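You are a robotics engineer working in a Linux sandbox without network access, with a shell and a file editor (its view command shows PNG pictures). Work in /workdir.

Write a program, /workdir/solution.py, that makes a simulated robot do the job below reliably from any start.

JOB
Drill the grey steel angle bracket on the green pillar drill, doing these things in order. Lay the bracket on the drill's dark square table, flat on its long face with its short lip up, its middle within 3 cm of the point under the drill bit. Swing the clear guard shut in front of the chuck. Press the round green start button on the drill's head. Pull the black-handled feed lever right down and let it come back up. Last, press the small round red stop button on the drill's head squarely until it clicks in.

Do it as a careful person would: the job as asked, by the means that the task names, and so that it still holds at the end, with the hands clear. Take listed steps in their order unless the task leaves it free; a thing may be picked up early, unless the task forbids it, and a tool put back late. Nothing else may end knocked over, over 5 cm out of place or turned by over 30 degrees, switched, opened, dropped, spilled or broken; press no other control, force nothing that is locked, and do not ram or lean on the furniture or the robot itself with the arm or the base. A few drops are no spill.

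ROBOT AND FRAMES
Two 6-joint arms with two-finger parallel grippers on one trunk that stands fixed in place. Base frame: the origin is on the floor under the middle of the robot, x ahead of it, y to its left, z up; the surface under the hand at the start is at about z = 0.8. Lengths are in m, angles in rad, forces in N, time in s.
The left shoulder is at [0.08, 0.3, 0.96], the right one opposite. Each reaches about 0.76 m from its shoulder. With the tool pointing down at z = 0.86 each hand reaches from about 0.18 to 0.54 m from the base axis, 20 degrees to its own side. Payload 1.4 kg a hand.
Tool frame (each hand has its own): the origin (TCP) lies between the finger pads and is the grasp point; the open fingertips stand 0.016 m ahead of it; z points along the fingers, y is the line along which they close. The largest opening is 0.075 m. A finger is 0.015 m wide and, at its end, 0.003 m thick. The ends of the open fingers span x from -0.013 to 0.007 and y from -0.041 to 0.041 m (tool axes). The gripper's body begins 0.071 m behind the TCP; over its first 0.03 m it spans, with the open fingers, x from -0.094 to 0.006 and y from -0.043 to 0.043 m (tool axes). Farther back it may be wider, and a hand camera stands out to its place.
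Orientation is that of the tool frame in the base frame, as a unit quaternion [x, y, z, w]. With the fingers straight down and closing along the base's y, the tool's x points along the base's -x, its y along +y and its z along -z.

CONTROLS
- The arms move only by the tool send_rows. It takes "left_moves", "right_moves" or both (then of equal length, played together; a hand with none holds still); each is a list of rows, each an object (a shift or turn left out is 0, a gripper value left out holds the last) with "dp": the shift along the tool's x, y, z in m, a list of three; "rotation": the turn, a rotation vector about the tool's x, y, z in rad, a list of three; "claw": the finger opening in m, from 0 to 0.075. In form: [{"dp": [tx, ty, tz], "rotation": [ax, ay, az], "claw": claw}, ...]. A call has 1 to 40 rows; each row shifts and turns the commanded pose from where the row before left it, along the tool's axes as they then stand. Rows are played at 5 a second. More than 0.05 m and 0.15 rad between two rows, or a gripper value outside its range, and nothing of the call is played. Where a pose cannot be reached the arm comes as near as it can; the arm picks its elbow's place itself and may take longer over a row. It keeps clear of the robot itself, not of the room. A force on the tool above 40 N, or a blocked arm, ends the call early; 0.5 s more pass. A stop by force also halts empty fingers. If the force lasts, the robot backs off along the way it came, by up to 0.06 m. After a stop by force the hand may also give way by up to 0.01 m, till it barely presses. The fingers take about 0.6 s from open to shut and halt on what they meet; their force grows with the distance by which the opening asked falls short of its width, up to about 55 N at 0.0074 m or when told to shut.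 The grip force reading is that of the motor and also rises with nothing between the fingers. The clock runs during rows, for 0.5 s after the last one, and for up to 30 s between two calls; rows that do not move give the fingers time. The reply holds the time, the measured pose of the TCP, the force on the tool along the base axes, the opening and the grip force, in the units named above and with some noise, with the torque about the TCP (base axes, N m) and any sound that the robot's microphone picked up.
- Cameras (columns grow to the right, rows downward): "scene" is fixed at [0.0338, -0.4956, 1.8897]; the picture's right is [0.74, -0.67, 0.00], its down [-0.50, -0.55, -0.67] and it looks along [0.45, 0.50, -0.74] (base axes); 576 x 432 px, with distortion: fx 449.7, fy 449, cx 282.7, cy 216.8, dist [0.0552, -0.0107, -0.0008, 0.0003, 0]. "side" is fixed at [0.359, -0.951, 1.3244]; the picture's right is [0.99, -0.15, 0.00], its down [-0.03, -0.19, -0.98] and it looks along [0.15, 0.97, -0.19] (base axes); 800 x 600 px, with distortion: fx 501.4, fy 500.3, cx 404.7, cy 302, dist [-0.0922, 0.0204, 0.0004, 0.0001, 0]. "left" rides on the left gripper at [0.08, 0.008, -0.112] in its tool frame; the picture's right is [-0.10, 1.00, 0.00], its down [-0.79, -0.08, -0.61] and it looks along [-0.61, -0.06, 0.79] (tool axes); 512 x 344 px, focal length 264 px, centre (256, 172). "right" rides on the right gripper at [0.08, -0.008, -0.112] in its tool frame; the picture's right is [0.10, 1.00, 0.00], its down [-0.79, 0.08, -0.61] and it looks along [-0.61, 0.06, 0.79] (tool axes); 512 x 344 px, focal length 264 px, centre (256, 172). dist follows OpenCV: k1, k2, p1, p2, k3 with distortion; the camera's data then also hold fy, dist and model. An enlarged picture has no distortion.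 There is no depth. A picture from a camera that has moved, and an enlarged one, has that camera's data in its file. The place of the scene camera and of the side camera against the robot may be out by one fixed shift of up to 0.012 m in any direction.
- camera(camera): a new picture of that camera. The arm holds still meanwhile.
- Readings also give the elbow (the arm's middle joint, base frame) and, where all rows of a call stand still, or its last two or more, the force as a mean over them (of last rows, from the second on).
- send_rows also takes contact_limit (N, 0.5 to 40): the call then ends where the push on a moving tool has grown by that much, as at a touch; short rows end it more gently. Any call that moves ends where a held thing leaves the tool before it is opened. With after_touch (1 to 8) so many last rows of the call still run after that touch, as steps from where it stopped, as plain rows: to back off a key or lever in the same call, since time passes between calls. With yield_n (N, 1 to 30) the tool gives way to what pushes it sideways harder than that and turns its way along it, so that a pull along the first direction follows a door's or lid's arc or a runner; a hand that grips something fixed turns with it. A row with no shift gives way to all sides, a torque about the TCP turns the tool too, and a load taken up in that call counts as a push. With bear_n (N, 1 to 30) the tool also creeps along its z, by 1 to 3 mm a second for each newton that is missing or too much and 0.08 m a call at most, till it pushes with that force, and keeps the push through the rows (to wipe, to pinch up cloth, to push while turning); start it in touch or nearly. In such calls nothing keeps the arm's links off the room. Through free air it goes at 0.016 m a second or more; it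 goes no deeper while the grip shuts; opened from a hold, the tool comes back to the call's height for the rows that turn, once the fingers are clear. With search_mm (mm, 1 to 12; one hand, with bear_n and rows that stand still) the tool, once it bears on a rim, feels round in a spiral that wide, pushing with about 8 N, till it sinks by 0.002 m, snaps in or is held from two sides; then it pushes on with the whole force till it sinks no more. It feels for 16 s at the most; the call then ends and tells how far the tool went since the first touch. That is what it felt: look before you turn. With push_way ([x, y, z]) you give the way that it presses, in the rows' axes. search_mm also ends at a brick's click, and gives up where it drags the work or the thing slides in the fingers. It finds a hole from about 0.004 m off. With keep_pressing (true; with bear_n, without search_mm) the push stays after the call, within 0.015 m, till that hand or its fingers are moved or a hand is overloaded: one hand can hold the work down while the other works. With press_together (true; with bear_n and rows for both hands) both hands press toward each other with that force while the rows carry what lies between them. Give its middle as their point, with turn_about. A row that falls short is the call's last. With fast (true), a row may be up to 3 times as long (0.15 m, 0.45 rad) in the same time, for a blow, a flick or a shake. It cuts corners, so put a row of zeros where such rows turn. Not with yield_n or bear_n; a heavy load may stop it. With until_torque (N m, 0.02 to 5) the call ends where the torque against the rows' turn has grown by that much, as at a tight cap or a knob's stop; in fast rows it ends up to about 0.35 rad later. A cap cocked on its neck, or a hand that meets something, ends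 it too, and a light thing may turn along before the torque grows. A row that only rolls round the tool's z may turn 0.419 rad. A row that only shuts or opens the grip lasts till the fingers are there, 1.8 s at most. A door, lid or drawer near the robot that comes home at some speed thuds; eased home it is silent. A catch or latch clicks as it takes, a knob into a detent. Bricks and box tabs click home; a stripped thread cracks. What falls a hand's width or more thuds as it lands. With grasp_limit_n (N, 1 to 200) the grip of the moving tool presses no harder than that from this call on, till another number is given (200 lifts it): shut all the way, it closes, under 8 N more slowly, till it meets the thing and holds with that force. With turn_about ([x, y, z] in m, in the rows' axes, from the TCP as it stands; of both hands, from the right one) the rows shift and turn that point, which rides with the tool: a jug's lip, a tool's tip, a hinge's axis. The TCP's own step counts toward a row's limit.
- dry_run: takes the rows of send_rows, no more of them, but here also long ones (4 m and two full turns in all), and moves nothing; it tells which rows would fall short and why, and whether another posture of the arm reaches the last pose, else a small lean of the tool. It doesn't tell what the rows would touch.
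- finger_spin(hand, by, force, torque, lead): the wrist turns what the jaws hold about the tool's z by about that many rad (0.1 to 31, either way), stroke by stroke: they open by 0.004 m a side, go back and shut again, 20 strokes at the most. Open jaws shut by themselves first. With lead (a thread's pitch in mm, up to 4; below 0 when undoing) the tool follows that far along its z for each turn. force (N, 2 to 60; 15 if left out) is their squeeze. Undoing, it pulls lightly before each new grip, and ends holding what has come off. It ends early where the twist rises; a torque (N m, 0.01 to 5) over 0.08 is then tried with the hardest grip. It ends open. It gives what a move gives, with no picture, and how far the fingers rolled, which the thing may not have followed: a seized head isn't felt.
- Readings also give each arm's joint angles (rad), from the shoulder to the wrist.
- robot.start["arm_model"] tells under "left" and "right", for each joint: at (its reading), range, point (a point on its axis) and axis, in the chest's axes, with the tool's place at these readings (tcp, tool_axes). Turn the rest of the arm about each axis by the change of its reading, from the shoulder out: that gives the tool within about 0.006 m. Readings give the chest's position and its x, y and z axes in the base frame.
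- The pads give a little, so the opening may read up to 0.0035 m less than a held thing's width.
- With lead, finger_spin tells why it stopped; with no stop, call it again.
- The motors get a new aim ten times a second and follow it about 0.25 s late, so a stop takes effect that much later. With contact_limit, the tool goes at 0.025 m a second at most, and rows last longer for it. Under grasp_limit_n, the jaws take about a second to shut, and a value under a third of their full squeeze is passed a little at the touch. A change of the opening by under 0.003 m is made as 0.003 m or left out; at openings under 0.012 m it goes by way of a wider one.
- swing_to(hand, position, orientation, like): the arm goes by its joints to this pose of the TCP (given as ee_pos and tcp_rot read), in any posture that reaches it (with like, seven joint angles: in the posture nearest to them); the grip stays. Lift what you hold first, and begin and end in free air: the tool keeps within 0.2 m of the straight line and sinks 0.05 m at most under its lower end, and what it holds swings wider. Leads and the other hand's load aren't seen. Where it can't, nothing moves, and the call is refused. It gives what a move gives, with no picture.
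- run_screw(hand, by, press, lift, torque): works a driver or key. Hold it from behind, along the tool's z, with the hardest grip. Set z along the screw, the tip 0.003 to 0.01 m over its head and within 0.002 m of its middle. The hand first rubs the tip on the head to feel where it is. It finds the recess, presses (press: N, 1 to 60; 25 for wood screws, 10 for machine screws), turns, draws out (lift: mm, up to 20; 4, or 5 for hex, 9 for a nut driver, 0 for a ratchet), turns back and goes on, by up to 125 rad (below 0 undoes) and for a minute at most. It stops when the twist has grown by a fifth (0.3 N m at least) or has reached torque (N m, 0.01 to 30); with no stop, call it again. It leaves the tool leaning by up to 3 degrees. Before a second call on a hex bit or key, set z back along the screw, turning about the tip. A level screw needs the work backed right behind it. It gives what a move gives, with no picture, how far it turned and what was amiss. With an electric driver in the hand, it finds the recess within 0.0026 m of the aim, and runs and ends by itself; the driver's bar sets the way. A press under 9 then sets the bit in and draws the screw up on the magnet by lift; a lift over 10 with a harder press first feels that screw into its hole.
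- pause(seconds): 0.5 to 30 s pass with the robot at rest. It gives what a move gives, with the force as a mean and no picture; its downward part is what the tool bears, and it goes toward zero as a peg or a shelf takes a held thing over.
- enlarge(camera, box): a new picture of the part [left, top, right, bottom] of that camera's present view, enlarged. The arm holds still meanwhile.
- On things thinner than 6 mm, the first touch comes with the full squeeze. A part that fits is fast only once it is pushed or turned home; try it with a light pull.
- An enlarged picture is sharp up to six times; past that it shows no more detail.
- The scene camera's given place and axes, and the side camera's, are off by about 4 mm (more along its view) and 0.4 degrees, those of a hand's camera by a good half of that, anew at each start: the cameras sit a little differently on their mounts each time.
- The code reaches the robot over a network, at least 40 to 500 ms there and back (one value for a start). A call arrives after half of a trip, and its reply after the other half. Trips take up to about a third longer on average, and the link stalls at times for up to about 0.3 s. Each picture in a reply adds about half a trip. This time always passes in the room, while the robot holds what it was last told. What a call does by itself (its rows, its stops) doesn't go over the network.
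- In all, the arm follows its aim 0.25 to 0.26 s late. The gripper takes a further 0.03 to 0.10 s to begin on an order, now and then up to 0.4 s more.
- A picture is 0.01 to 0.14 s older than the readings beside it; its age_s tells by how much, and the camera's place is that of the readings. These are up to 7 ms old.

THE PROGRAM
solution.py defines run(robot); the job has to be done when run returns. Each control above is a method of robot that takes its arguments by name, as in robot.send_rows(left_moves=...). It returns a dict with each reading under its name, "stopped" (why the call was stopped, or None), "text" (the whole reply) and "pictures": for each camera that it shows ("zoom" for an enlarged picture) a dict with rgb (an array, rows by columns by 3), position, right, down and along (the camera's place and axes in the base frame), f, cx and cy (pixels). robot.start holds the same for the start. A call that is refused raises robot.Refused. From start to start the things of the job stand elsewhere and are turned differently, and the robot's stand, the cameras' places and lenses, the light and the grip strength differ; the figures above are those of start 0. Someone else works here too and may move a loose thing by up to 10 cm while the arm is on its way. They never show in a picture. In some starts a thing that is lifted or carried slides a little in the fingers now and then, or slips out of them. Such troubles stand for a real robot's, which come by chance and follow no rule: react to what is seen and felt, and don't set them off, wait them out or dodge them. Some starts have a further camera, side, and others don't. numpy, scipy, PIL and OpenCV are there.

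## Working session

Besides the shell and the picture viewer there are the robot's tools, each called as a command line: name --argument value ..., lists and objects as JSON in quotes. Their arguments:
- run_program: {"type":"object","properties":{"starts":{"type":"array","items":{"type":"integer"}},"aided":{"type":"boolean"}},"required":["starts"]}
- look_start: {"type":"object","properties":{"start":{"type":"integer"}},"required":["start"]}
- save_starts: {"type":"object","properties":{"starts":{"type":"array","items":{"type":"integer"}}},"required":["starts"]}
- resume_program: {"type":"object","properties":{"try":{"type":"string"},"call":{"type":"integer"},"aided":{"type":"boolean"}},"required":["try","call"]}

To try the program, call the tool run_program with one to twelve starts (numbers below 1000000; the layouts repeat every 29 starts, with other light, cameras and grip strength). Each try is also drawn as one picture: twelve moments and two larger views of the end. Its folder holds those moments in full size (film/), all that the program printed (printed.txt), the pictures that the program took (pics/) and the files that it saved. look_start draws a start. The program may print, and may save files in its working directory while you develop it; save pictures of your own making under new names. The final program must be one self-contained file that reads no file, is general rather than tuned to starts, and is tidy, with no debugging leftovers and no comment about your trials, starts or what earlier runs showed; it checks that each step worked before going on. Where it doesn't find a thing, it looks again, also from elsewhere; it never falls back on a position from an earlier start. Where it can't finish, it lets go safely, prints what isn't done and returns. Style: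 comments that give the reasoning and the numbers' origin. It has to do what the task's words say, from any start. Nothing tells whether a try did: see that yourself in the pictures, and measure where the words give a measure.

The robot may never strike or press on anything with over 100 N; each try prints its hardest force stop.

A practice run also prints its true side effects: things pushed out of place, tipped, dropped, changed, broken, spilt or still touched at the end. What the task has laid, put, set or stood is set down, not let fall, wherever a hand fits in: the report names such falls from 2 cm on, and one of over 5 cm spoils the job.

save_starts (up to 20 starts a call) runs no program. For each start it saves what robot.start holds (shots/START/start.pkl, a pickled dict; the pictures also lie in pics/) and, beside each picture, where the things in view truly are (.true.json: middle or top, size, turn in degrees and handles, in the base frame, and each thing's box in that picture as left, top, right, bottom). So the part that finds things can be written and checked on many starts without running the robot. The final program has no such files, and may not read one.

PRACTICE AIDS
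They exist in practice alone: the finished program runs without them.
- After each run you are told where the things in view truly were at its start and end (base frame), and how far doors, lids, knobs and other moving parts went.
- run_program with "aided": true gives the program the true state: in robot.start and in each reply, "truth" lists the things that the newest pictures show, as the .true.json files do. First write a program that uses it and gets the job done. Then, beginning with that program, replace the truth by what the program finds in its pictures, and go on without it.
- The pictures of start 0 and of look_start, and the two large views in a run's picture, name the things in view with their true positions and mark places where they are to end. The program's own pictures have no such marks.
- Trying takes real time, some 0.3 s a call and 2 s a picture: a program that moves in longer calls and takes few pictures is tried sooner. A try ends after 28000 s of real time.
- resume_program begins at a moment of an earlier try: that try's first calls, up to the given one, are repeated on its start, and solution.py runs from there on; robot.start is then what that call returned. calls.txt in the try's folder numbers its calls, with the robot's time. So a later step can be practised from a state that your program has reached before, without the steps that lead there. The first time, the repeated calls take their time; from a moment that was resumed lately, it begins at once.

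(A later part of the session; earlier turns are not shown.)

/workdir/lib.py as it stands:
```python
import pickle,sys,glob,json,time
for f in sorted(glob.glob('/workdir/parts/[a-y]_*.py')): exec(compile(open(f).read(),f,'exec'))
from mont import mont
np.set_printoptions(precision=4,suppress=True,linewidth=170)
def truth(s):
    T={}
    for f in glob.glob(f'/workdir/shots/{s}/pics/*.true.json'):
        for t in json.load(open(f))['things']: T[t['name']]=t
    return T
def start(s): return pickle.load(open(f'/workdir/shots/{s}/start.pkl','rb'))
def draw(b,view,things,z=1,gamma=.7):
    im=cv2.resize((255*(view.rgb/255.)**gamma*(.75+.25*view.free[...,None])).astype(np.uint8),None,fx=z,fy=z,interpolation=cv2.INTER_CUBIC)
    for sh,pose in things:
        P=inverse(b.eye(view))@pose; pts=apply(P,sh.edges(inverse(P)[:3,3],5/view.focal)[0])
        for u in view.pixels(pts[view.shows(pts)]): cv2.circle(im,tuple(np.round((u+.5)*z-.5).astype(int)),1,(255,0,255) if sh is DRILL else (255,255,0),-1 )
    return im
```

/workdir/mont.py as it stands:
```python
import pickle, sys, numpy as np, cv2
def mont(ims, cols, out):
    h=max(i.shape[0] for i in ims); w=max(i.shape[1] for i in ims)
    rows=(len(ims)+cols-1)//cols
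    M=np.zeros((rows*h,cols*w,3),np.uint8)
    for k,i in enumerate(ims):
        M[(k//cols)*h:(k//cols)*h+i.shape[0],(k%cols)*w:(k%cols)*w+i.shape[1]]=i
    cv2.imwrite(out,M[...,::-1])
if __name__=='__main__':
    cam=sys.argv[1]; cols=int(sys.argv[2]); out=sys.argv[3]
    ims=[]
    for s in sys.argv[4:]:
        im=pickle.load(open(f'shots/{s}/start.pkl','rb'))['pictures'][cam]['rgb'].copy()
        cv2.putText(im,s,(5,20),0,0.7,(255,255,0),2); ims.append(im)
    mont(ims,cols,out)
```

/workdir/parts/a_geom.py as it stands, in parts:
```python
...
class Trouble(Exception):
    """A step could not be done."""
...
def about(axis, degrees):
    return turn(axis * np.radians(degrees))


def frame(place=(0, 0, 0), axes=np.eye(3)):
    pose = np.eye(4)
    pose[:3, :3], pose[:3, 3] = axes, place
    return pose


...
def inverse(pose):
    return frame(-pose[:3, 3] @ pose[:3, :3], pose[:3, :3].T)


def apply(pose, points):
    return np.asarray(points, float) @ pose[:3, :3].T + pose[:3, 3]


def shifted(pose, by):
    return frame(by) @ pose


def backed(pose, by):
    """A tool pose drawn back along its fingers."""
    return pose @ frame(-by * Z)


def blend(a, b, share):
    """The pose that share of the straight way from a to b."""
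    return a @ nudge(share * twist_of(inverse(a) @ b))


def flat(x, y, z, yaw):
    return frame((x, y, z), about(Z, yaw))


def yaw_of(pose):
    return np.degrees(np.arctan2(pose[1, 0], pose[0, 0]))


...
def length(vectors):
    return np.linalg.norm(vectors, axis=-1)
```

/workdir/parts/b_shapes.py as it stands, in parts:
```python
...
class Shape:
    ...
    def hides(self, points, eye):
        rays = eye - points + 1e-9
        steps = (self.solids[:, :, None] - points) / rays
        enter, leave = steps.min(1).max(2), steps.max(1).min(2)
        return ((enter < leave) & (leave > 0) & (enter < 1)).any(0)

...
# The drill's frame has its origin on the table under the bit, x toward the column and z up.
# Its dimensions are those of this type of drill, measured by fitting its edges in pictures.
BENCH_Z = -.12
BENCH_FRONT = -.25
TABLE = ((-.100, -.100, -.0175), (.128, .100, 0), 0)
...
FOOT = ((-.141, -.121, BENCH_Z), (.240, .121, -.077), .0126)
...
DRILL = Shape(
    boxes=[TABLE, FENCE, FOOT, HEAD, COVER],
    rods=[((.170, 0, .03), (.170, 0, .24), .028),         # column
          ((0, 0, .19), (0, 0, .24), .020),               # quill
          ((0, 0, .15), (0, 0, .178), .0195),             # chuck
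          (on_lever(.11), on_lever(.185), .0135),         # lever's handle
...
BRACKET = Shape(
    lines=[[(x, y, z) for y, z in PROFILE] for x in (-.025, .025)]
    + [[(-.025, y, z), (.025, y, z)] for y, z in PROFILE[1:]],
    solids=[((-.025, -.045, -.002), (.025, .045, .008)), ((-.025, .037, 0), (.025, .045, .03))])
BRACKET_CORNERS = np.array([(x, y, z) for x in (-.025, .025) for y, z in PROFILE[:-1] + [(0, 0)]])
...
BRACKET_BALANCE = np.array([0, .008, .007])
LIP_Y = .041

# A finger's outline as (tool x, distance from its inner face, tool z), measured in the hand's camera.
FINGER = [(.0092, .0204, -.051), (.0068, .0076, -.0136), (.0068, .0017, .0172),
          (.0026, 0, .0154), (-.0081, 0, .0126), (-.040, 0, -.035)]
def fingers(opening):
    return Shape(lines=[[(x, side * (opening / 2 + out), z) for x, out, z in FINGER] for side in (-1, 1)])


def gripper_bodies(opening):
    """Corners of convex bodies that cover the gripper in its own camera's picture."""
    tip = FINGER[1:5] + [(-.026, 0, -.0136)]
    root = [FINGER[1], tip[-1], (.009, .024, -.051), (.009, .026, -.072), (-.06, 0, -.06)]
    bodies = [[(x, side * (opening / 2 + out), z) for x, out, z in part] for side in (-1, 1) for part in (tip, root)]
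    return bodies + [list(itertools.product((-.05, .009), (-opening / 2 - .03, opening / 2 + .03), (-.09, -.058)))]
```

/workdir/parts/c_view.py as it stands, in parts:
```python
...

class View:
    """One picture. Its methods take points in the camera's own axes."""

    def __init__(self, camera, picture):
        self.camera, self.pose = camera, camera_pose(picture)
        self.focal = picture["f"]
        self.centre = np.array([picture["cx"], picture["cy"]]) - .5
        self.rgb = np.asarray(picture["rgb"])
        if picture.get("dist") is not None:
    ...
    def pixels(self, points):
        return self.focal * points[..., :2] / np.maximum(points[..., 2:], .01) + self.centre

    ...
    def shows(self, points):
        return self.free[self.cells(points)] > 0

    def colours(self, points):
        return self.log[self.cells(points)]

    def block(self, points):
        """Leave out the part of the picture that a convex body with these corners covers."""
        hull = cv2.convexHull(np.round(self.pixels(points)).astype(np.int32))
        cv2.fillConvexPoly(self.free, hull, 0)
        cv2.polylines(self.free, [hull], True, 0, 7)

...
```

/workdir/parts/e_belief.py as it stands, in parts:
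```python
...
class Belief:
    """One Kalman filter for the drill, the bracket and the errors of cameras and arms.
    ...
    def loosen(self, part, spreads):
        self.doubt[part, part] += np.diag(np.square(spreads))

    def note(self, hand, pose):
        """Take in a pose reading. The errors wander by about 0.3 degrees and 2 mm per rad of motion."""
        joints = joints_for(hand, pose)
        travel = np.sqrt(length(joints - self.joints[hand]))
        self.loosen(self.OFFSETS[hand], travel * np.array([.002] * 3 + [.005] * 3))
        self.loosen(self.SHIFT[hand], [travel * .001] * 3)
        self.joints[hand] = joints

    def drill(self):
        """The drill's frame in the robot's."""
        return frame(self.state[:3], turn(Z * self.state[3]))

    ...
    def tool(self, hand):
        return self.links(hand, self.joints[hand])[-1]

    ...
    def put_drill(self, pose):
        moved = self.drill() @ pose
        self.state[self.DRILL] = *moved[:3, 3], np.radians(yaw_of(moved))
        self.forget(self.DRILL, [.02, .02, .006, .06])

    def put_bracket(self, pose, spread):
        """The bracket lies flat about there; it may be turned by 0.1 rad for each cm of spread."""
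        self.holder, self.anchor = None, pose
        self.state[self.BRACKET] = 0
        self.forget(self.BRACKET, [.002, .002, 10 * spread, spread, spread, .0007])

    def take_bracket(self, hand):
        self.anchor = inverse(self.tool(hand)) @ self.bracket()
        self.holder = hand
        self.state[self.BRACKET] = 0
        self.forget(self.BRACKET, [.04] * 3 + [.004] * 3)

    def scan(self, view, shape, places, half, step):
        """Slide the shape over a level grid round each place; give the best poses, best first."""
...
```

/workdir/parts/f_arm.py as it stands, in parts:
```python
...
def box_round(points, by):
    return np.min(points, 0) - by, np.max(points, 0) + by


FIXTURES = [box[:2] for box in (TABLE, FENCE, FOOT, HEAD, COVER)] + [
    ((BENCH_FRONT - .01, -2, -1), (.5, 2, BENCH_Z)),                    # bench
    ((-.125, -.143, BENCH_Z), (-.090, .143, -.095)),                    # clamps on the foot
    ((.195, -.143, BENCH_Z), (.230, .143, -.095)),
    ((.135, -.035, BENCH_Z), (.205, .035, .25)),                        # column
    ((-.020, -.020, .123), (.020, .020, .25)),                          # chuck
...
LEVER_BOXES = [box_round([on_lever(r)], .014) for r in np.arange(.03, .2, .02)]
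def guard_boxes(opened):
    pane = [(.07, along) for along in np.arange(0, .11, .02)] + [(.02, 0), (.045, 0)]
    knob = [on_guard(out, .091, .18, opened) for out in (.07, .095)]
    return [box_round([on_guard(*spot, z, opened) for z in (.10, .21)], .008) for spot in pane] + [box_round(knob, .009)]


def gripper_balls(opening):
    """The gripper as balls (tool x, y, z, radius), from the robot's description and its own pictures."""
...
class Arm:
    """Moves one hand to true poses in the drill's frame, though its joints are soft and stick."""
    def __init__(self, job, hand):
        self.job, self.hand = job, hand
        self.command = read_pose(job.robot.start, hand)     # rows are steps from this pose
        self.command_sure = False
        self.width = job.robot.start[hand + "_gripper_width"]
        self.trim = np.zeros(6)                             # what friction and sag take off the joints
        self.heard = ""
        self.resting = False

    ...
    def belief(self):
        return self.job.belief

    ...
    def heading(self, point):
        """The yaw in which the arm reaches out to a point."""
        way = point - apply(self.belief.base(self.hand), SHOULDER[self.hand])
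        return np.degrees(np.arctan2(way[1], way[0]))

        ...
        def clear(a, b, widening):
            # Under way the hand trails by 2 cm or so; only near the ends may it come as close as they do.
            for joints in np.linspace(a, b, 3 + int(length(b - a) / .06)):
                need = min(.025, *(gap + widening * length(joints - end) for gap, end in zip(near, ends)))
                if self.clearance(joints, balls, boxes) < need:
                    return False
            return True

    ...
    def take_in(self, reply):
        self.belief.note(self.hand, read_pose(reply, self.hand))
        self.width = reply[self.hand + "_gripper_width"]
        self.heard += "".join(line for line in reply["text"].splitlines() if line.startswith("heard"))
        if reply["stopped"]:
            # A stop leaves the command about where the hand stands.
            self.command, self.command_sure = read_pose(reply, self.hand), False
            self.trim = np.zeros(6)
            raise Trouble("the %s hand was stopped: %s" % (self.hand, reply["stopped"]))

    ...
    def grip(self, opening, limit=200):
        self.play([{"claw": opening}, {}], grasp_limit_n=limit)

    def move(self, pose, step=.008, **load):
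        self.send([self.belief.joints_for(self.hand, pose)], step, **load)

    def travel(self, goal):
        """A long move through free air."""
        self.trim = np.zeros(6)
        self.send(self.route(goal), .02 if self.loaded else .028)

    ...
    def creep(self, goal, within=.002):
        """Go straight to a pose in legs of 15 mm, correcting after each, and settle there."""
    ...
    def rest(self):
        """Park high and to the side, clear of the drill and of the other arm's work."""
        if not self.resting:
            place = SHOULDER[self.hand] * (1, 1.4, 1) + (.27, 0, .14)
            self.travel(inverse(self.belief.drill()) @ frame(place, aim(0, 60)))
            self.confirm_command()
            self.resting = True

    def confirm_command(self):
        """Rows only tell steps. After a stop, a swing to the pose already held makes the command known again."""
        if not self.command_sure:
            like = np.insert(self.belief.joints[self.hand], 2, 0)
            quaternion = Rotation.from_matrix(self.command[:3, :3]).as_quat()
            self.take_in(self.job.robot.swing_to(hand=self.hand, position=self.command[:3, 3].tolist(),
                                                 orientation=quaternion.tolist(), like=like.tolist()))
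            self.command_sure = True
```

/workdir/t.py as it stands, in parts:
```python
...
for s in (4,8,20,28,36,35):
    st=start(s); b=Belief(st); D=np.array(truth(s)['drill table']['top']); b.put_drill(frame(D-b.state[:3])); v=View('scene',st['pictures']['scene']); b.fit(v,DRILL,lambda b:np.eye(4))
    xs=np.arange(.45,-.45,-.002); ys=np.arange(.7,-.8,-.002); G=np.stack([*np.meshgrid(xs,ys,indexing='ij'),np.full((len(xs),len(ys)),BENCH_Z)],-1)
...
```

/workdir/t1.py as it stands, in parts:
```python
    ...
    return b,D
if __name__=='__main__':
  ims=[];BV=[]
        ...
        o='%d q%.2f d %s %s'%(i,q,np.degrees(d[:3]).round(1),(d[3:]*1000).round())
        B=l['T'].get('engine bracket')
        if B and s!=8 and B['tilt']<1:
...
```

```bash
cd /workdir && python3 - <<'E'
s=open('parts/f_arm.py').read()
s=s.replace('''        self.heard += "".join(line for line in reply["text"].splitlines() if line.startswith("heard"))
''','''        self.posture = reply[self.hand + "_joint angles"]
        self.heard += str(reply.get("heard", ""))
''')
s=s.replace('''            like = np.insert(self.belief.joints[self.hand], 2, 0)
''','').replace("like=like.tolist()","like=list(self.posture)")
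s=s.replace('''        self.trim = np.zeros(6)                             # what''','''        self.posture = job.robot.start[hand + "_joint angles"]
        self.trim = np.zeros(6)                             # what''')
open('parts/f_arm.py','w').write(s)
E
cat > parts/g_job.py <<'E'

# ---------------------------------------------------------------- the job

JAWS = .036             # opening round the 8 mm lip: 14 mm of play a side
TIP = np.array([.004, 0, .016])     # the foremost spot of the shut fingers, in the tool's frame

# The fence stands 30 mm behind the bit and the bracket is 25 mm from middle to side,
# so aiming 8 mm short of the bit leaves 13 mm to the fence and 22 mm to the task's limit.
GOALS = [flat(-.008, 0, 0, yaw) for yaw in (0, 180)]
# The hand's camera forbids fingers flatter than 50 degrees on the bench, and the drill's head
# forbids steeper ones under the bit. So the bracket is mostly set down at the table's front
# and taken anew, and where no arm reaches both it and the table, on the bench before that.
TABLE_STOPS = [flat(x, y, 0, yaw + half) for half in (0, 180) for yaw in (0, 20, -20, 40)
               for y in (0, -.035) for x in (-.058, -.068)]
BENCH_STOPS = [flat(x, y, BENCH_Z, yaw) for x, y in ((-.10, -.27), (-.17, -.23), (-.19, -.14), (-.19, 0))
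               for yaw in (0, 30, -30, 180)]


def surface_at(x, y):
    """The levels at which a bracket could lie with its middle there."""
    levels = [high[2] for low, high, _ in (TABLE, FOOT) if low[0] < x < high[0] and low[1] < y < high[1]]
    return levels or [BENCH_Z]


def grasp(bracket, end, pitch):
    """The tool's pose on the lip, from one end or the other, with its tips 2 mm above the flange."""
    axes = aim(end, pitch)
    return bracket @ frame((0, LIP_Y, .010 - (axes @ (.007, 0, .017))[2]), axes)


def hover(pose):
    """Where the hand stands before and after it works at a pose: off the lip's end and a bit higher."""
    return shifted(backed(pose, .055), .015 * Z)


def touching(point, axes):
    return frame(point - axes @ TIP, axes)


def slides_freely(start, by):
    """Whether the bracket can slide that far on the bench, coming no nearer to the drill's foot than 1 cm."""
    low, high = np.array(FOOT[0][:2]), np.array(FOOT[1][:2])
    blocks = np.array([(low, high)] + [(a[:2], b[:2]) for a, b in FIXTURES[6:8]])
    rim = apply(start, [(x, y, 0) for x in (-.025, 0, .025) for y in np.linspace(-.045, .045, 5)])[:, :2]
    gaps = [length(np.maximum(np.maximum(blocks[:, None, 0] - spots, spots - blocks[:, None, 1]), 0)).min()
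            for spots in np.linspace(rim, rim + by[:2], 12)]
    return min(gaps[1:]) >= min(.01, gaps[0] + .001)


class Job:
    def __init__(self, robot):
        self.robot = robot
        self.belief = Belief(robot.start)
        self.arms = {hand: Arm(self, hand) for hand in HANDS}
        self.guard = 90             # degrees open, until it has been seen
        self.bracket_known = False

    def obstacles(self, bracket=True, guard=True, lever=True):
        boxes = FIXTURES + (guard_boxes(self.guard) if guard else []) + (LEVER_BOXES if lever else [])
        if bracket and self.bracket_known and not self.belief.holder:
            boxes = boxes + [box_round(apply(self.belief.bracket(), BRACKET_CORNERS), 0)]
        return np.array(boxes)

    def use(self, hand):
        for other in HANDS:
            if other != hand:
                self.arms[other].rest()
        return self.arms[hand]

    # -- looking

    def attempt(self, view, shape, where, least, prepare=None):
        """Fit a shape on a copy of the belief; give the share of edges found and the copy, if that is enough."""
        trial = copy.deepcopy(self.belief)
        if prepare:
            prepare(trial)
        share = trial.fit(view, shape, where)
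        return (share, trial) if share >= least else (0, None)

    def adopt(self, *attempts):
        share, trial = max(attempts, key=lambda item: item[0], default=(0, None))
        self.belief = trial or self.belief
        return trial is not None

    def hand_view(self, hand):
        view = View(hand, self.robot.camera(camera=hand)["pictures"][hand])
        self.belief.note(hand, view.pose @ inverse(self.belief.mounts[hand]))
        for body in gripper_bodies(self.arms[hand].width):
            view.block(apply(inverse(self.belief.eye(view)) @ self.belief.tool(hand), body))
        return view

    def fixed_view(self, camera, point, radius):
        """An enlarged picture round a point, or None where the camera doesn't cover it."""
        whole = View(camera, self.robot.start["pictures"][camera])
        point = apply(inverse(self.belief.eye(whole)), point)
        half = radius * whole.focal / point[2] * np.array([4 / 3, 1])
        size = np.array(whole.free.shape[::-1])
        if not whole.shows(point) or (2 * half >= size).any():
            return None
        corner = np.clip(whole.pixels(point) - half, 0, size - 2 * half)
        box = np.r_[corner, corner + 2 * half].astype(int).tolist()
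        return View(camera, self.robot.enlarge(camera=camera, box=box)["pictures"]["zoom"])

    def gauge(self, view):
        """Correct the camera's pose by the drill. Chance finds a third of its edges, a true fit over half."""
        return self.adopt(self.attempt(view, DRILL, lambda belief: np.eye(4), .5))

    def viewpoint(self, arm, point, distances, pitches, wanted=.03):
        """The first of the easiest poses from which a point shows just ahead of the fingertips, and its ease."""
        balls, boxes = gripper_balls(arm.width), self.obstacles()
        best = 0, None
        for distance, pitch, swing in itertools.product(distances, pitches, (.5, 0, 1)):
            axes = aim(swing * arm.heading(point), pitch)
            # The fingers leave free what lies within 30 degrees of the tool's axis, seen from the camera.
            eye = point - distance * axes @ about(Y, -20) @ Z
            pose = frame(eye - axes @ self.belief.mounts[arm.hand][:3, 3], axes)
            if not DRILL.hides(point[None], eye)[0]:
                best = max(best, (arm.ease([pose], balls, boxes, wanted), pose), key=lambda item: item[0])
            if best[0] == 1:
                break
        return best

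    def look(self, hand, point, distances, pitches, wanted=.03):
        """Bring a hand's camera to bear on a point. Give the picture, or None where the arm can't."""
        ease, pose = self.viewpoint(self.arms[hand], np.array(point), distances, pitches, wanted)
        if pose is None:
            return None
        self.use(hand).travel(pose)
        view = self.hand_view(hand)
        if self.gauge(view):
            self.gauged.add(hand)
        return view

    def calibrate(self, hand):
        """Before an arm first works near anything, it looks at the drill's table from a safe way off."""
        for point in ((-.08, 0, .002), (-.10, .06, .002), (-.10, -.06, .002)):
            if hand not in self.gauged:
                self.look(hand, point, (.36, .42, .31), (35, 45, 25, 55), wanted=.07)
        if hand not in self.gauged:
            raise Trouble("the %s hand's camera does not make out the drill" % hand)

    def find_drill(self):
        start = self.robot.start
        self.gauged = set()
        for hand, arm in self.arms.items():
            view = View(hand, start["pictures"][hand])
            self.adopt(self.attempt(view, fingers(arm.width), lambda belief: belief.tool(hand), .7))
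        places = [flat(x, y, 0, yaw) for x in np.arange(-.2, .21, .1) for y in np.arange(-.4, .41, .1)
                  for yaw in range(-30, 31, 6)]

        def search(view):
            return self.adopt(*(self.attempt(view, DRILL, lambda belief: np.eye(4), .62, lambda b: b.put_drill(pose))
                                for pose in self.belief.scan(view, DRILL, places, .048, .008)[:5]))

        fixed = [camera for camera in ("scene", "side") if camera in start["pictures"]]
        found = any(search(View(camera, start["pictures"][camera])) for camera in fixed)
        for arm in self.arms.values():
            # Straight up first: what stands on the bench round the hands is not known.
            arm.move(shifted(arm.pose, .12 * Z), step=.028)
            arm.rest()
        found = found or any(search(View(camera, self.robot.camera(camera=camera)["pictures"][camera])) for camera in fixed)
        if not found:
            raise Trouble("the drill is not to be seen")

    def bracket_attempt(self, view, pose, spread):
        share, trial = self.attempt(view, BRACKET, Belief.bracket, .7, lambda belief: belief.put_bracket(pose, spread))
        if trial is None:
            return 0, None
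        flange = apply(inverse(trial.eye(view)) @ trial.bracket(), FLANGE_SPOTS)
        shown = view.shows(flange)
        return (share, trial) if shown.mean() > .5 and is_grey(view.colours(flange[shown])).mean() > .6 else (0, None)

    def spot_bracket(self, view):
        """Find the bracket in a picture: where it is thought to be, else wherever something grey shows."""
        if view is None:
            return False
        if self.bracket_known and self.adopt(self.bracket_attempt(view, self.lying(), .008)):
            return True
        eye = self.belief.eye(view)
        spots = np.array([(x, y, z) for x in np.arange(BENCH_FRONT, .25, .03) for y in np.arange(-.5, .3, .03)
                          for z in surface_at(x, y)])
        tops = apply(inverse(eye), spots + .008 * Z)
        spots = spots[view.shows(tops) & is_grey(view.colours(tops)) & ~DRILL.hides(spots + .008 * Z, eye[:3, 3])]
        places = [flat(*spot, yaw) for spot in spots for yaw in range(0, 360, 12)]
        found = self.adopt(*(self.bracket_attempt(view, pose, .008)
                             for pose in self.belief.scan(view, BRACKET, places, .016, .004)[:10]))
        self.bracket_known |= found
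        return found

    def lying(self):
        """The bracket's pose, taken as flat on the nearest level."""
        pose = self.belief.bracket()
        level = min((BENCH_Z, FOOT[1][2], 0), key=lambda z: abs(z - pose[2, 3]))
        return flat(*pose[:2, 3], level, yaw_of(pose))

    def find_bracket(self):
        """Look where the bracket was last, then over the bench and the table with every camera there is."""
        spots = [(-.06, -.25, BENCH_Z), (-.18, -.05, BENCH_Z), (-.05, 0, 0), (.08, -.3, BENCH_Z),
                 (-.15, -.38, BENCH_Z), (-.15, .2, BENCH_Z)]
        if self.bracket_known:
            spots.insert(0, self.lying()[:3, 3])
        for count, spot in enumerate(spots):
            point = np.add(spot, .01 * Z)
            for hand in sorted(HANDS, key=lambda hand: (hand not in self.gauged, not abs(self.arms[hand].heading(point)) < 50)):
                self.calibrate(hand)
                view = self.look(hand, point, (.36, .3, .44), (30, 20, 42, 52), wanted=.05)
                if view:
                    break
            if self.spot_bracket(view):
                return
            for camera in ("scene", "side") if count in (1, len(spots) - 1) else ():
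                if camera in self.robot.start["pictures"]:
                    view = self.fixed_view(camera, (0, -.15, -.06), .33)
                    if view and self.gauge(view) and self.spot_bracket(view):
                        return
        self.bracket_known = False
        raise Trouble("the bracket is not to be seen lying flat")

    def look_closely(self, hand):
        """A last look from just over the bracket. False if it is not where the plan has it."""
        before = self.lying()
        self.calibrate(hand)
        view = self.look(hand, before[:3, 3] + .02 * Z, (.21, .25, .3), (45, 35, 52, 25, 60), wanted=.025)
        if not self.spot_bracket(view):
            raise Trouble("the bracket is gone")
        return length(apply(before, BRACKET_CORNERS) - apply(self.lying(), BRACKET_CORNERS)).max() < .02

    # -- the bracket

    def holds(self, bracket):
        """The ease of each way (hand, end, pitch) in which the lip of a bracket lying there can be held."""
        key = bracket.round(4).tobytes()
        if key not in self.known_holds:
            balls, boxes = gripper_balls(JAWS), self.obstacles(bracket=False)
            ways = self.known_holds[key] = {}
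            for way in itertools.product(HANDS, (0, 180), (46, 50, 38, 25, 10, 58, 66, 74, 82)):
                pose = grasp(bracket, *way[1:])
                ease = self.arms[way[0]].ease([pose, hover(pose), shifted(pose, .012 * Z)], balls, boxes)
                if ease > .25:
                    ways[way] = ease
        return self.known_holds[key]

    def best_carry(self, start, stops, legs):
        """The easiest (ease, way, target) that begins a passage to a goal by way of stops, in that many legs."""
        best = 0, None, None
        here = self.holds(start)
        for target in stops[legs - 1] if here else ():
            there = self.holds(target)
            ease, way = max(((min(here[way], there[way]), way) for way in here if way in there),
                            key=lambda item: item[0], default=(0, None))
            if ease > best[0] and legs > 1:
                ease = min(ease, max(self.best_carry(target, stops, fewer)[0] for fewer in range(1, legs)))
            if ease > best[0]:
                best = ease, way, target
            if best[0] == 1:
                break
        return best

    def plan_carry(self, start):
        """The next carry toward the goal. Each further leg has to be paid for with more ease."""
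        stops = [GOALS, TABLE_STOPS, BENCH_STOPS]
        best = 0, None, None
        for legs in (1, 2) if start[2, 3] > -.01 else (1, 2, 3):
            ease, way, target = self.best_carry(start, stops, legs)
            if ease > best[0]:
                best = ease, way, target
            if best[0] > .5:
                break
        return best

    def plan_drag(self, start):
        """The shortest slide on the bench after which the bracket is easy to pick up: (hand, axes, shift)."""
        balls, boxes = gripper_balls(0), self.obstacles(bracket=False)
        spot = apply(start, DRAG_SPOT)
        shifts = [np.array([x, y, 0]) for x in np.arange(-.27, .04, .03) for y in np.arange(-.15, .13, .03)]
        for by in sorted(shifts, key=length)[1:]:
            end = shifted(start, by)
            # Dragging is good to a centimetre or so, so the bracket has to be easy to take short of its aim too.
            if (end[0, 3] < BENCH_FRONT + .055 or not slides_freely(start, by)
                    or any(self.plan_carry(shifted(end, off))[0] <= .5 for off in (-.012 * by / length(by), 0 * by))):
                continue
            best = 0, None, None
            for (hand, arm), roll, pitch in itertools.product(self.arms.items(), (0, 90, -90), (40, 48, 56, 64, 72)):
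                axes = aim(arm.heading(spot), pitch, roll)
                poses = [touching(spot + off, axes) for off in (0 * by, by, .03 * Z)]
                ease = arm.ease(poses, balls, boxes, wanted=.004)
                if min(ease, .7) > best[0]:
                    best = min(ease, .7), hand, axes
            if best[0] > .25:
                return (*best[1:], by)
        raise Trouble("the bracket lies where no hand can take or drag it")

    def drag(self, hand, axes, by, press):
        """Press the shut fingertips on the flange, over the bracket's balance point, and draw it along."""
        arm = self.use(hand)
        start = touching(apply(self.lying(), DRAG_SPOT), axes)
        arm.grip(0)
        arm.travel(shifted(start, .035 * Z))
        arm.creep(shifted(start, .004 * Z))
        arm.trim = np.zeros(6)
        pull = np.zeros(3)
        arm.move(start, force=-press * Z)
        legs = 1 + int(length(by) / .015)
        for leg in range(1, legs + 5):
            pose = shifted(start, by * min(leg / legs, 1))
            arm.move(pose, force=pull - press * Z)
            short = (pose - arm.pose)[:3, 3] * (1, 1, 0)
            if leg >= legs and length(short) < .005:
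                break
            # The arm gives about 1 mm to 0.12 N. Pulling with more than 0.8 of the push would only skid.
            pull += 120 * short
            pull *= min(1, .8 * press / length(pull))
        reached = arm.pose
        self.belief.put_bracket(shifted(self.lying(), (reached - start)[:3, 3] * (1, 1, 0)), .008)
        lifted = frame(reached[:3, 3], axes)
        arm.move(lifted, step=.015)
        arm.move(shifted(lifted, .04 * Z), step=.015)
        arm.grip(.075)

    def check_grip(self, arm):
        """See how the bracket sits in the fingers now, and where the hand is under its weight."""
        view = self.hand_view(arm.hand)
        self.belief.loosen(Belief.BRACKET, [.06, .02, .06, .003, .001, .003])
        self.adopt(self.attempt(view, BRACKET, Belief.bracket, .65))
        view.block(apply(inverse(self.belief.eye(view)) @ self.belief.bracket(), BRACKET_CORNERS[BRACKET_CORNERS[:, 2] < .01]))
        view.maps.clear()
        self.gauge(view)

    def setting_pose(self, arm, target, planned):
        """The tool's pose that lays the bracket on a target, levelled as far as the arm can."""
        held = inverse(arm.pose) @ self.belief.bracket()
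        balls, boxes = gripper_balls(JAWS), self.obstacles(bracket=False)
        for share in (1, .5, 0):
            axes = blend(planned, target @ inverse(held), share)[:3, :3]
            bracket = frame(axes=axes) @ held
            lowest = apply(bracket, BRACKET_CORNERS)[:, 2].min()
            pose = frame(target[:3, 3] - (*bracket[:2, 3], lowest), axes)
            if arm.ease([pose], balls, boxes) > 0:
                break
        return pose

    def holding(self, arm):
        """The 8 mm lip reads 4.5 to 8 mm, as the pads give."""
        return .004 < arm.width < .012

    def carry(self, way, target):
        arm = self.use(way[0])
        start = self.lying()
        taking, planned = grasp(start, *way[1:]), grasp(target, *way[1:])
        arm.grip(JAWS)
        arm.travel(hover(taking))
        arm.creep(taking)
        arm.grip(0)
        if not self.holding(arm):
            raise Trouble("the fingers missed the lip")
        # The closing fingers centre the lip.
        self.belief.put_bracket(shifted(start, start[:3, 1] * ((arm.pose - taking)[:3, 3] @ start[:3, 1])), .003)
        self.belief.take_bracket(arm.hand)
        arm.creep(shifted(taking, .012 * Z), within=.005)
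        if start[2, 3] < -.01:
            arm.move(hover(taking), step=.015)
            arm.travel(shifted(hover(planned), .01 * Z))
            self.check_grip(arm)
        setting = self.setting_pose(arm, target, planned)
        arm.creep(shifted(setting, .012 * Z), within=.003)
        if not self.holding(arm):
            raise Trouble("the bracket slipped out")
        self.set_down(arm, setting)

    def set_down(self, arm, pose):
        """Lower the bracket and let the surface take its weight before the fingers open."""
        arm.creep(shifted(pose, .001 * Z), within=.003)
        arm.move(shifted(pose, -.003 * Z), share=.3)
        arm.trim *= .5
        arm.move(pose, share=0)
        arm.grip(JAWS)
        self.belief.put_bracket(self.lying(), .005)
        arm.move(hover(arm.pose), step=.012)

    def recover(self):
        """After a mishap: lay down what is still held, open the fingers and draw the hands up."""
        for arm in self.arms.values():
            if arm.loaded and self.holding(arm):
                self.lay_aside(arm)
            elif not arm.resting:
                if arm.loaded:
                    x, y, z = self.belief.bracket()[:3, 3]
                    level = max([level for level in surface_at(x, y) if level < z + .01], default=BENCH_Z)
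                    self.belief.put_bracket(flat(x, y, level, yaw_of(self.belief.bracket())), .01)
                arm.grip(max(arm.width, JAWS))
                arm.trim = np.zeros(6)
                arm.move(hover(arm.pose), step=.012)
            arm.confirm_command()

    def lay_aside(self, arm):
        """Set a held bracket down on the surface under it, or else on a free stretch of bench."""
        now = self.belief.bracket()
        x, y, z = now[:3, 3]
        below = [flat(x, y, level, yaw_of(now)) for level in surface_at(x, y) if -.01 < z - level < .07]
        target = (below or BENCH_STOPS)[0]
        pose = self.setting_pose(arm, target, shifted(arm.pose, (target - now)[:3, 3]))
        if not below:
            arm.travel(hover(pose))
        self.set_down(arm, pose)

    def lay_bracket(self):
        press, fresh = 5, False
        for _ in range(12):
            try:
                if not fresh:
                    self.find_bracket()
                self.known_holds = {}
                start = self.lying()
                # Seen to 3 mm or so, a bracket within 2 cm is safely within the task's 3 cm.
                if start[2, 3] == 0 and length(start[:2, 3]) < .02:
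                    if not fresh:
                        return
                    fresh = False
                    continue
                fresh = True
                ease, way, target = self.plan_carry(start)
                if way and (ease > .5 or start[2, 3] > BENCH_Z):
                    if self.look_closely(way[0]):
                        self.carry(way, target)
                else:
                    hand, axes, by = self.plan_drag(start)
                    if self.look_closely(hand):
                        self.drag(hand, axes, by, press)
                        press = min(press + 1, 7)
                        fresh = False
            except Trouble as trouble:
                print("Trying again:", trouble)
                fresh = False
                self.recover()
        raise Trouble("the bracket could not be brought under the bit")

    def run(self):
        self.find_drill()
        self.lay_bracket()

E
python3 - <<'E'
s=open('/workdir/parts/b_shapes.py').read()
s=s.replace("LIP_Y = .041\n","""LIP_Y = .041
DRAG_SPOT = np.array([0, .006, .008])
FLANGE_SPOTS = [(x, y, .008) for x in (-.016, -.009, .009, .016) for y in (-.035, -.015, .005, .02)]
""")
open('/workdir/parts/b_shapes.py','w').write(s)
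s=open('/workdir/parts/c_view.py').read()
s=s.replace("class View:",'''def is_grey(colours):
    """Bench and drill are green by 0.4 and more in log colour; a camera's cast stays under 0.25."""
    red, green, blue = colours.T
    return (np.abs(green - red) < .25) & (np.abs(blue - red) < .4)


class View:''')
open('/workdir/parts/c_view.py','w').write(s)
E
cat > t2.py <<'E'
from lib import *
class R: pass
def job(s):
    r=R(); r.start=start(s); j=Job(r); T=truth(s); D=np.array(T['drill table']['top']); j.belief.put_drill(frame(D-j.belief.state[:3])); j.known_holds={}
    B=T.get('engine bracket') or truth(s+29)['engine bracket']; return j,flat(*(np.array(B['centre'])-D-[0,0,.015]).round(4),B['yaw']-90)
def P(T): return '(%.3f %.3f %.2f %d)'%(*T[:3,3],round(yaw_of(T)))
if __name__=='__main__':
  for s in range(29):
    j,B=job(s); t0=time.time(); o=P(B)
    for k in range(5):
        e,w,t=j.plan_carry(B)
        if w and (e>.5 or B[2,3]>BENCH_Z+.001):
            o+=' %s%d/%d %.2f %s'%(w[0][0],w[1],w[2],e,P(t)); B=t
            if any(t is g for g in GOALS): break
        else:
            try: h,ax,by=j.plan_drag(B)
            except Trouble: o+=' FAIL'; break
            B=shifted(B,by); o+=' DRAG %s %s p%d r%d'%(h[0],by[:2].round(2),np.degrees(np.arccos(-ax[2,2])).round(),np.degrees(np.arctan2(ax[2,1],-ax[2,0])).round())
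    print(s,o,'%.0fs'%(time.time()-t0))
E
python3 t2.py
```

```text
0 (0.049 -0.306 -0.12 0) r0/50 1.00 (-0.058 -0.035 0.00 20) l0/74 1.00 (-0.008 0.000 0.00 0) 0s
1 (-0.029 -0.176 -0.12 0) DRAG r [-0.03 -0.03] p40 r0 r0/50 1.00 (-0.068 -0.035 0.00 20) l0/74 1.00 (-0.008 0.000 0.00 0) 1s
2 (-0.168 -0.088 -0.12 0) l0/74 1.00 (-0.008 0.000 0.00 0) 0s
3 (0.104 -0.230 -0.12 0) DRAG r [-0.06  0.  ] p48 r90 r0/50 1.00 (-0.058 -0.035 0.00 20) l0/74 1.00 (-0.008 0.000 0.00 0) 0s
4 (0.004 -0.308 -0.12 0) r0/50 1.00 (-0.058 -0.035 0.00 20) l0/74 1.00 (-0.008 0.000 0.00 0) 0s
5 (-0.043 -0.217 -0.12 0) r0/50 1.00 (-0.058 -0.035 0.00 20) l0/74 1.00 (-0.008 0.000 0.00 0) 0s
6 (-0.081 -0.245 -0.12 0) r0/50 1.00 (-0.058 0.000 0.00 0) r0/74 1.00 (-0.008 0.000 0.00 0) 0s
7 (-0.151 -0.295 -0.12 0) r0/66 0.57 (-0.008 0.000 0.00 0) 0s
8 (0.044 -0.336 -0.12 0) r0/50 1.00 (-0.068 -0.035 0.00 0) r0/74 1.00 (-0.008 0.000 0.00 0) 0s
9 (-0.096 -0.227 -0.12 0) r0/50 1.00 (-0.058 -0.035 0.00 20) l0/74 1.00 (-0.008 0.000 0.00 0) 0s
10 (-0.214 -0.257 -0.12 0) l0/74 1.00 (-0.008 0.000 0.00 0) 0s
11 (-0.029 -0.208 -0.12 0) r0/50 1.00 (-0.068 -0.035 0.00 20) l0/74 1.00 (-0.008 0.000 0.00 0) 0s
12 (-0.058 -0.172 -0.12 0) DRAG r [ 0.03 -0.06] p40 r0 r0/50 1.00 (-0.068 -0.035 0.00 20) l0/74 1.00 (-0.008 0.000 0.00 0) 1s
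13 (-0.087 -0.281 -0.12 0) r0/50 1.00 (-0.058 0.000 0.00 0) r0/74 1.00 (-0.008 0.000 0.00 0) 0s
14 (-0.124 -0.243 -0.12 0) r0/50 1.00 (-0.068 -0.035 0.00 20) l0/74 1.00 (-0.008 0.000 0.00 0) 0s
15 (-0.036 -0.177 -0.12 0) DRAG r [-0.03 -0.03] p40 r0 r0/50 1.00 (-0.068 -0.035 0.00 20) l0/74 1.00 (-0.008 0.000 0.00 0) 1s
16 (-0.049 -0.257 -0.12 0) r0/50 1.00 (-0.068 -0.035 0.00 20) l0/74 1.00 (-0.008 0.000 0.00 0) 0s
17 (-0.027 -0.268 -0.12 0) r0/46 1.00 (-0.170 -0.230 -0.12 0) l0/74 1.00 (-0.008 0.000 0.00 0) 1s
18 (-0.091 -0.273 -0.12 0) r0/50 1.00 (-0.068 -0.035 0.00 20) l0/74 1.00 (-0.008 0.000 0.00 0) 0s
19 (-0.060 -0.236 -0.12 0) r0/50 1.00 (-0.068 -0.035 0.00 20) l0/74 1.00 (-0.008 0.000 0.00 0) 0s
20 (0.009 -0.272 -0.12 0) r0/50 1.00 (-0.058 0.000 0.00 0) r0/74 1.00 (-0.008 0.000 0.00 0) 0s
21 (-0.219 -0.184 -0.12 0) l0/74 1.00 (-0.008 0.000 0.00 0) 0s
22 (0.098 -0.229 -0.12 0) DRAG r [-0.06  0.  ] p48 r90 r0/50 1.00 (-0.058 -0.035 0.00 20) l0/74 1.00 (-0.008 0.000 0.00 0) 0s
23 (-0.109 -0.226 -0.12 0) r0/50 1.00 (-0.068 -0.035 0.00 20) l0/74 1.00 (-0.008 0.000 0.00 0) 0s
24 (-0.141 -0.165 -0.12 0) FAIL 0s
25 (-0.090 -0.251 -0.12 0) r0/46 1.00 (-0.170 -0.230 -0.12 0) l0/74 1.00 (-0.008 0.000 0.00 0) 1s
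26 (-0.089 -0.186 -0.12 0) DRAG r [ 0.   -0.06] p40 r0 r0/50 1.00 (-0.058 -0.035 0.00 20) l0/74 1.00 (-0.008 0.000 0.00 0) 0s
27 (-0.062 -0.267 -0.12 0) r0/50 1.00 (-0.068 -0.035 0.00 0) r0/74 1.00 (-0.008 0.000 0.00 0) 0s
28 (0.112 -0.170 -0.12 0) DRAG r [-0.06 -0.06] p56 r90 l0/50 1.00 (-0.068 0.000 0.00 20) l0/74 1.00 (-0.008 0.000 0.00 0) 1s
```

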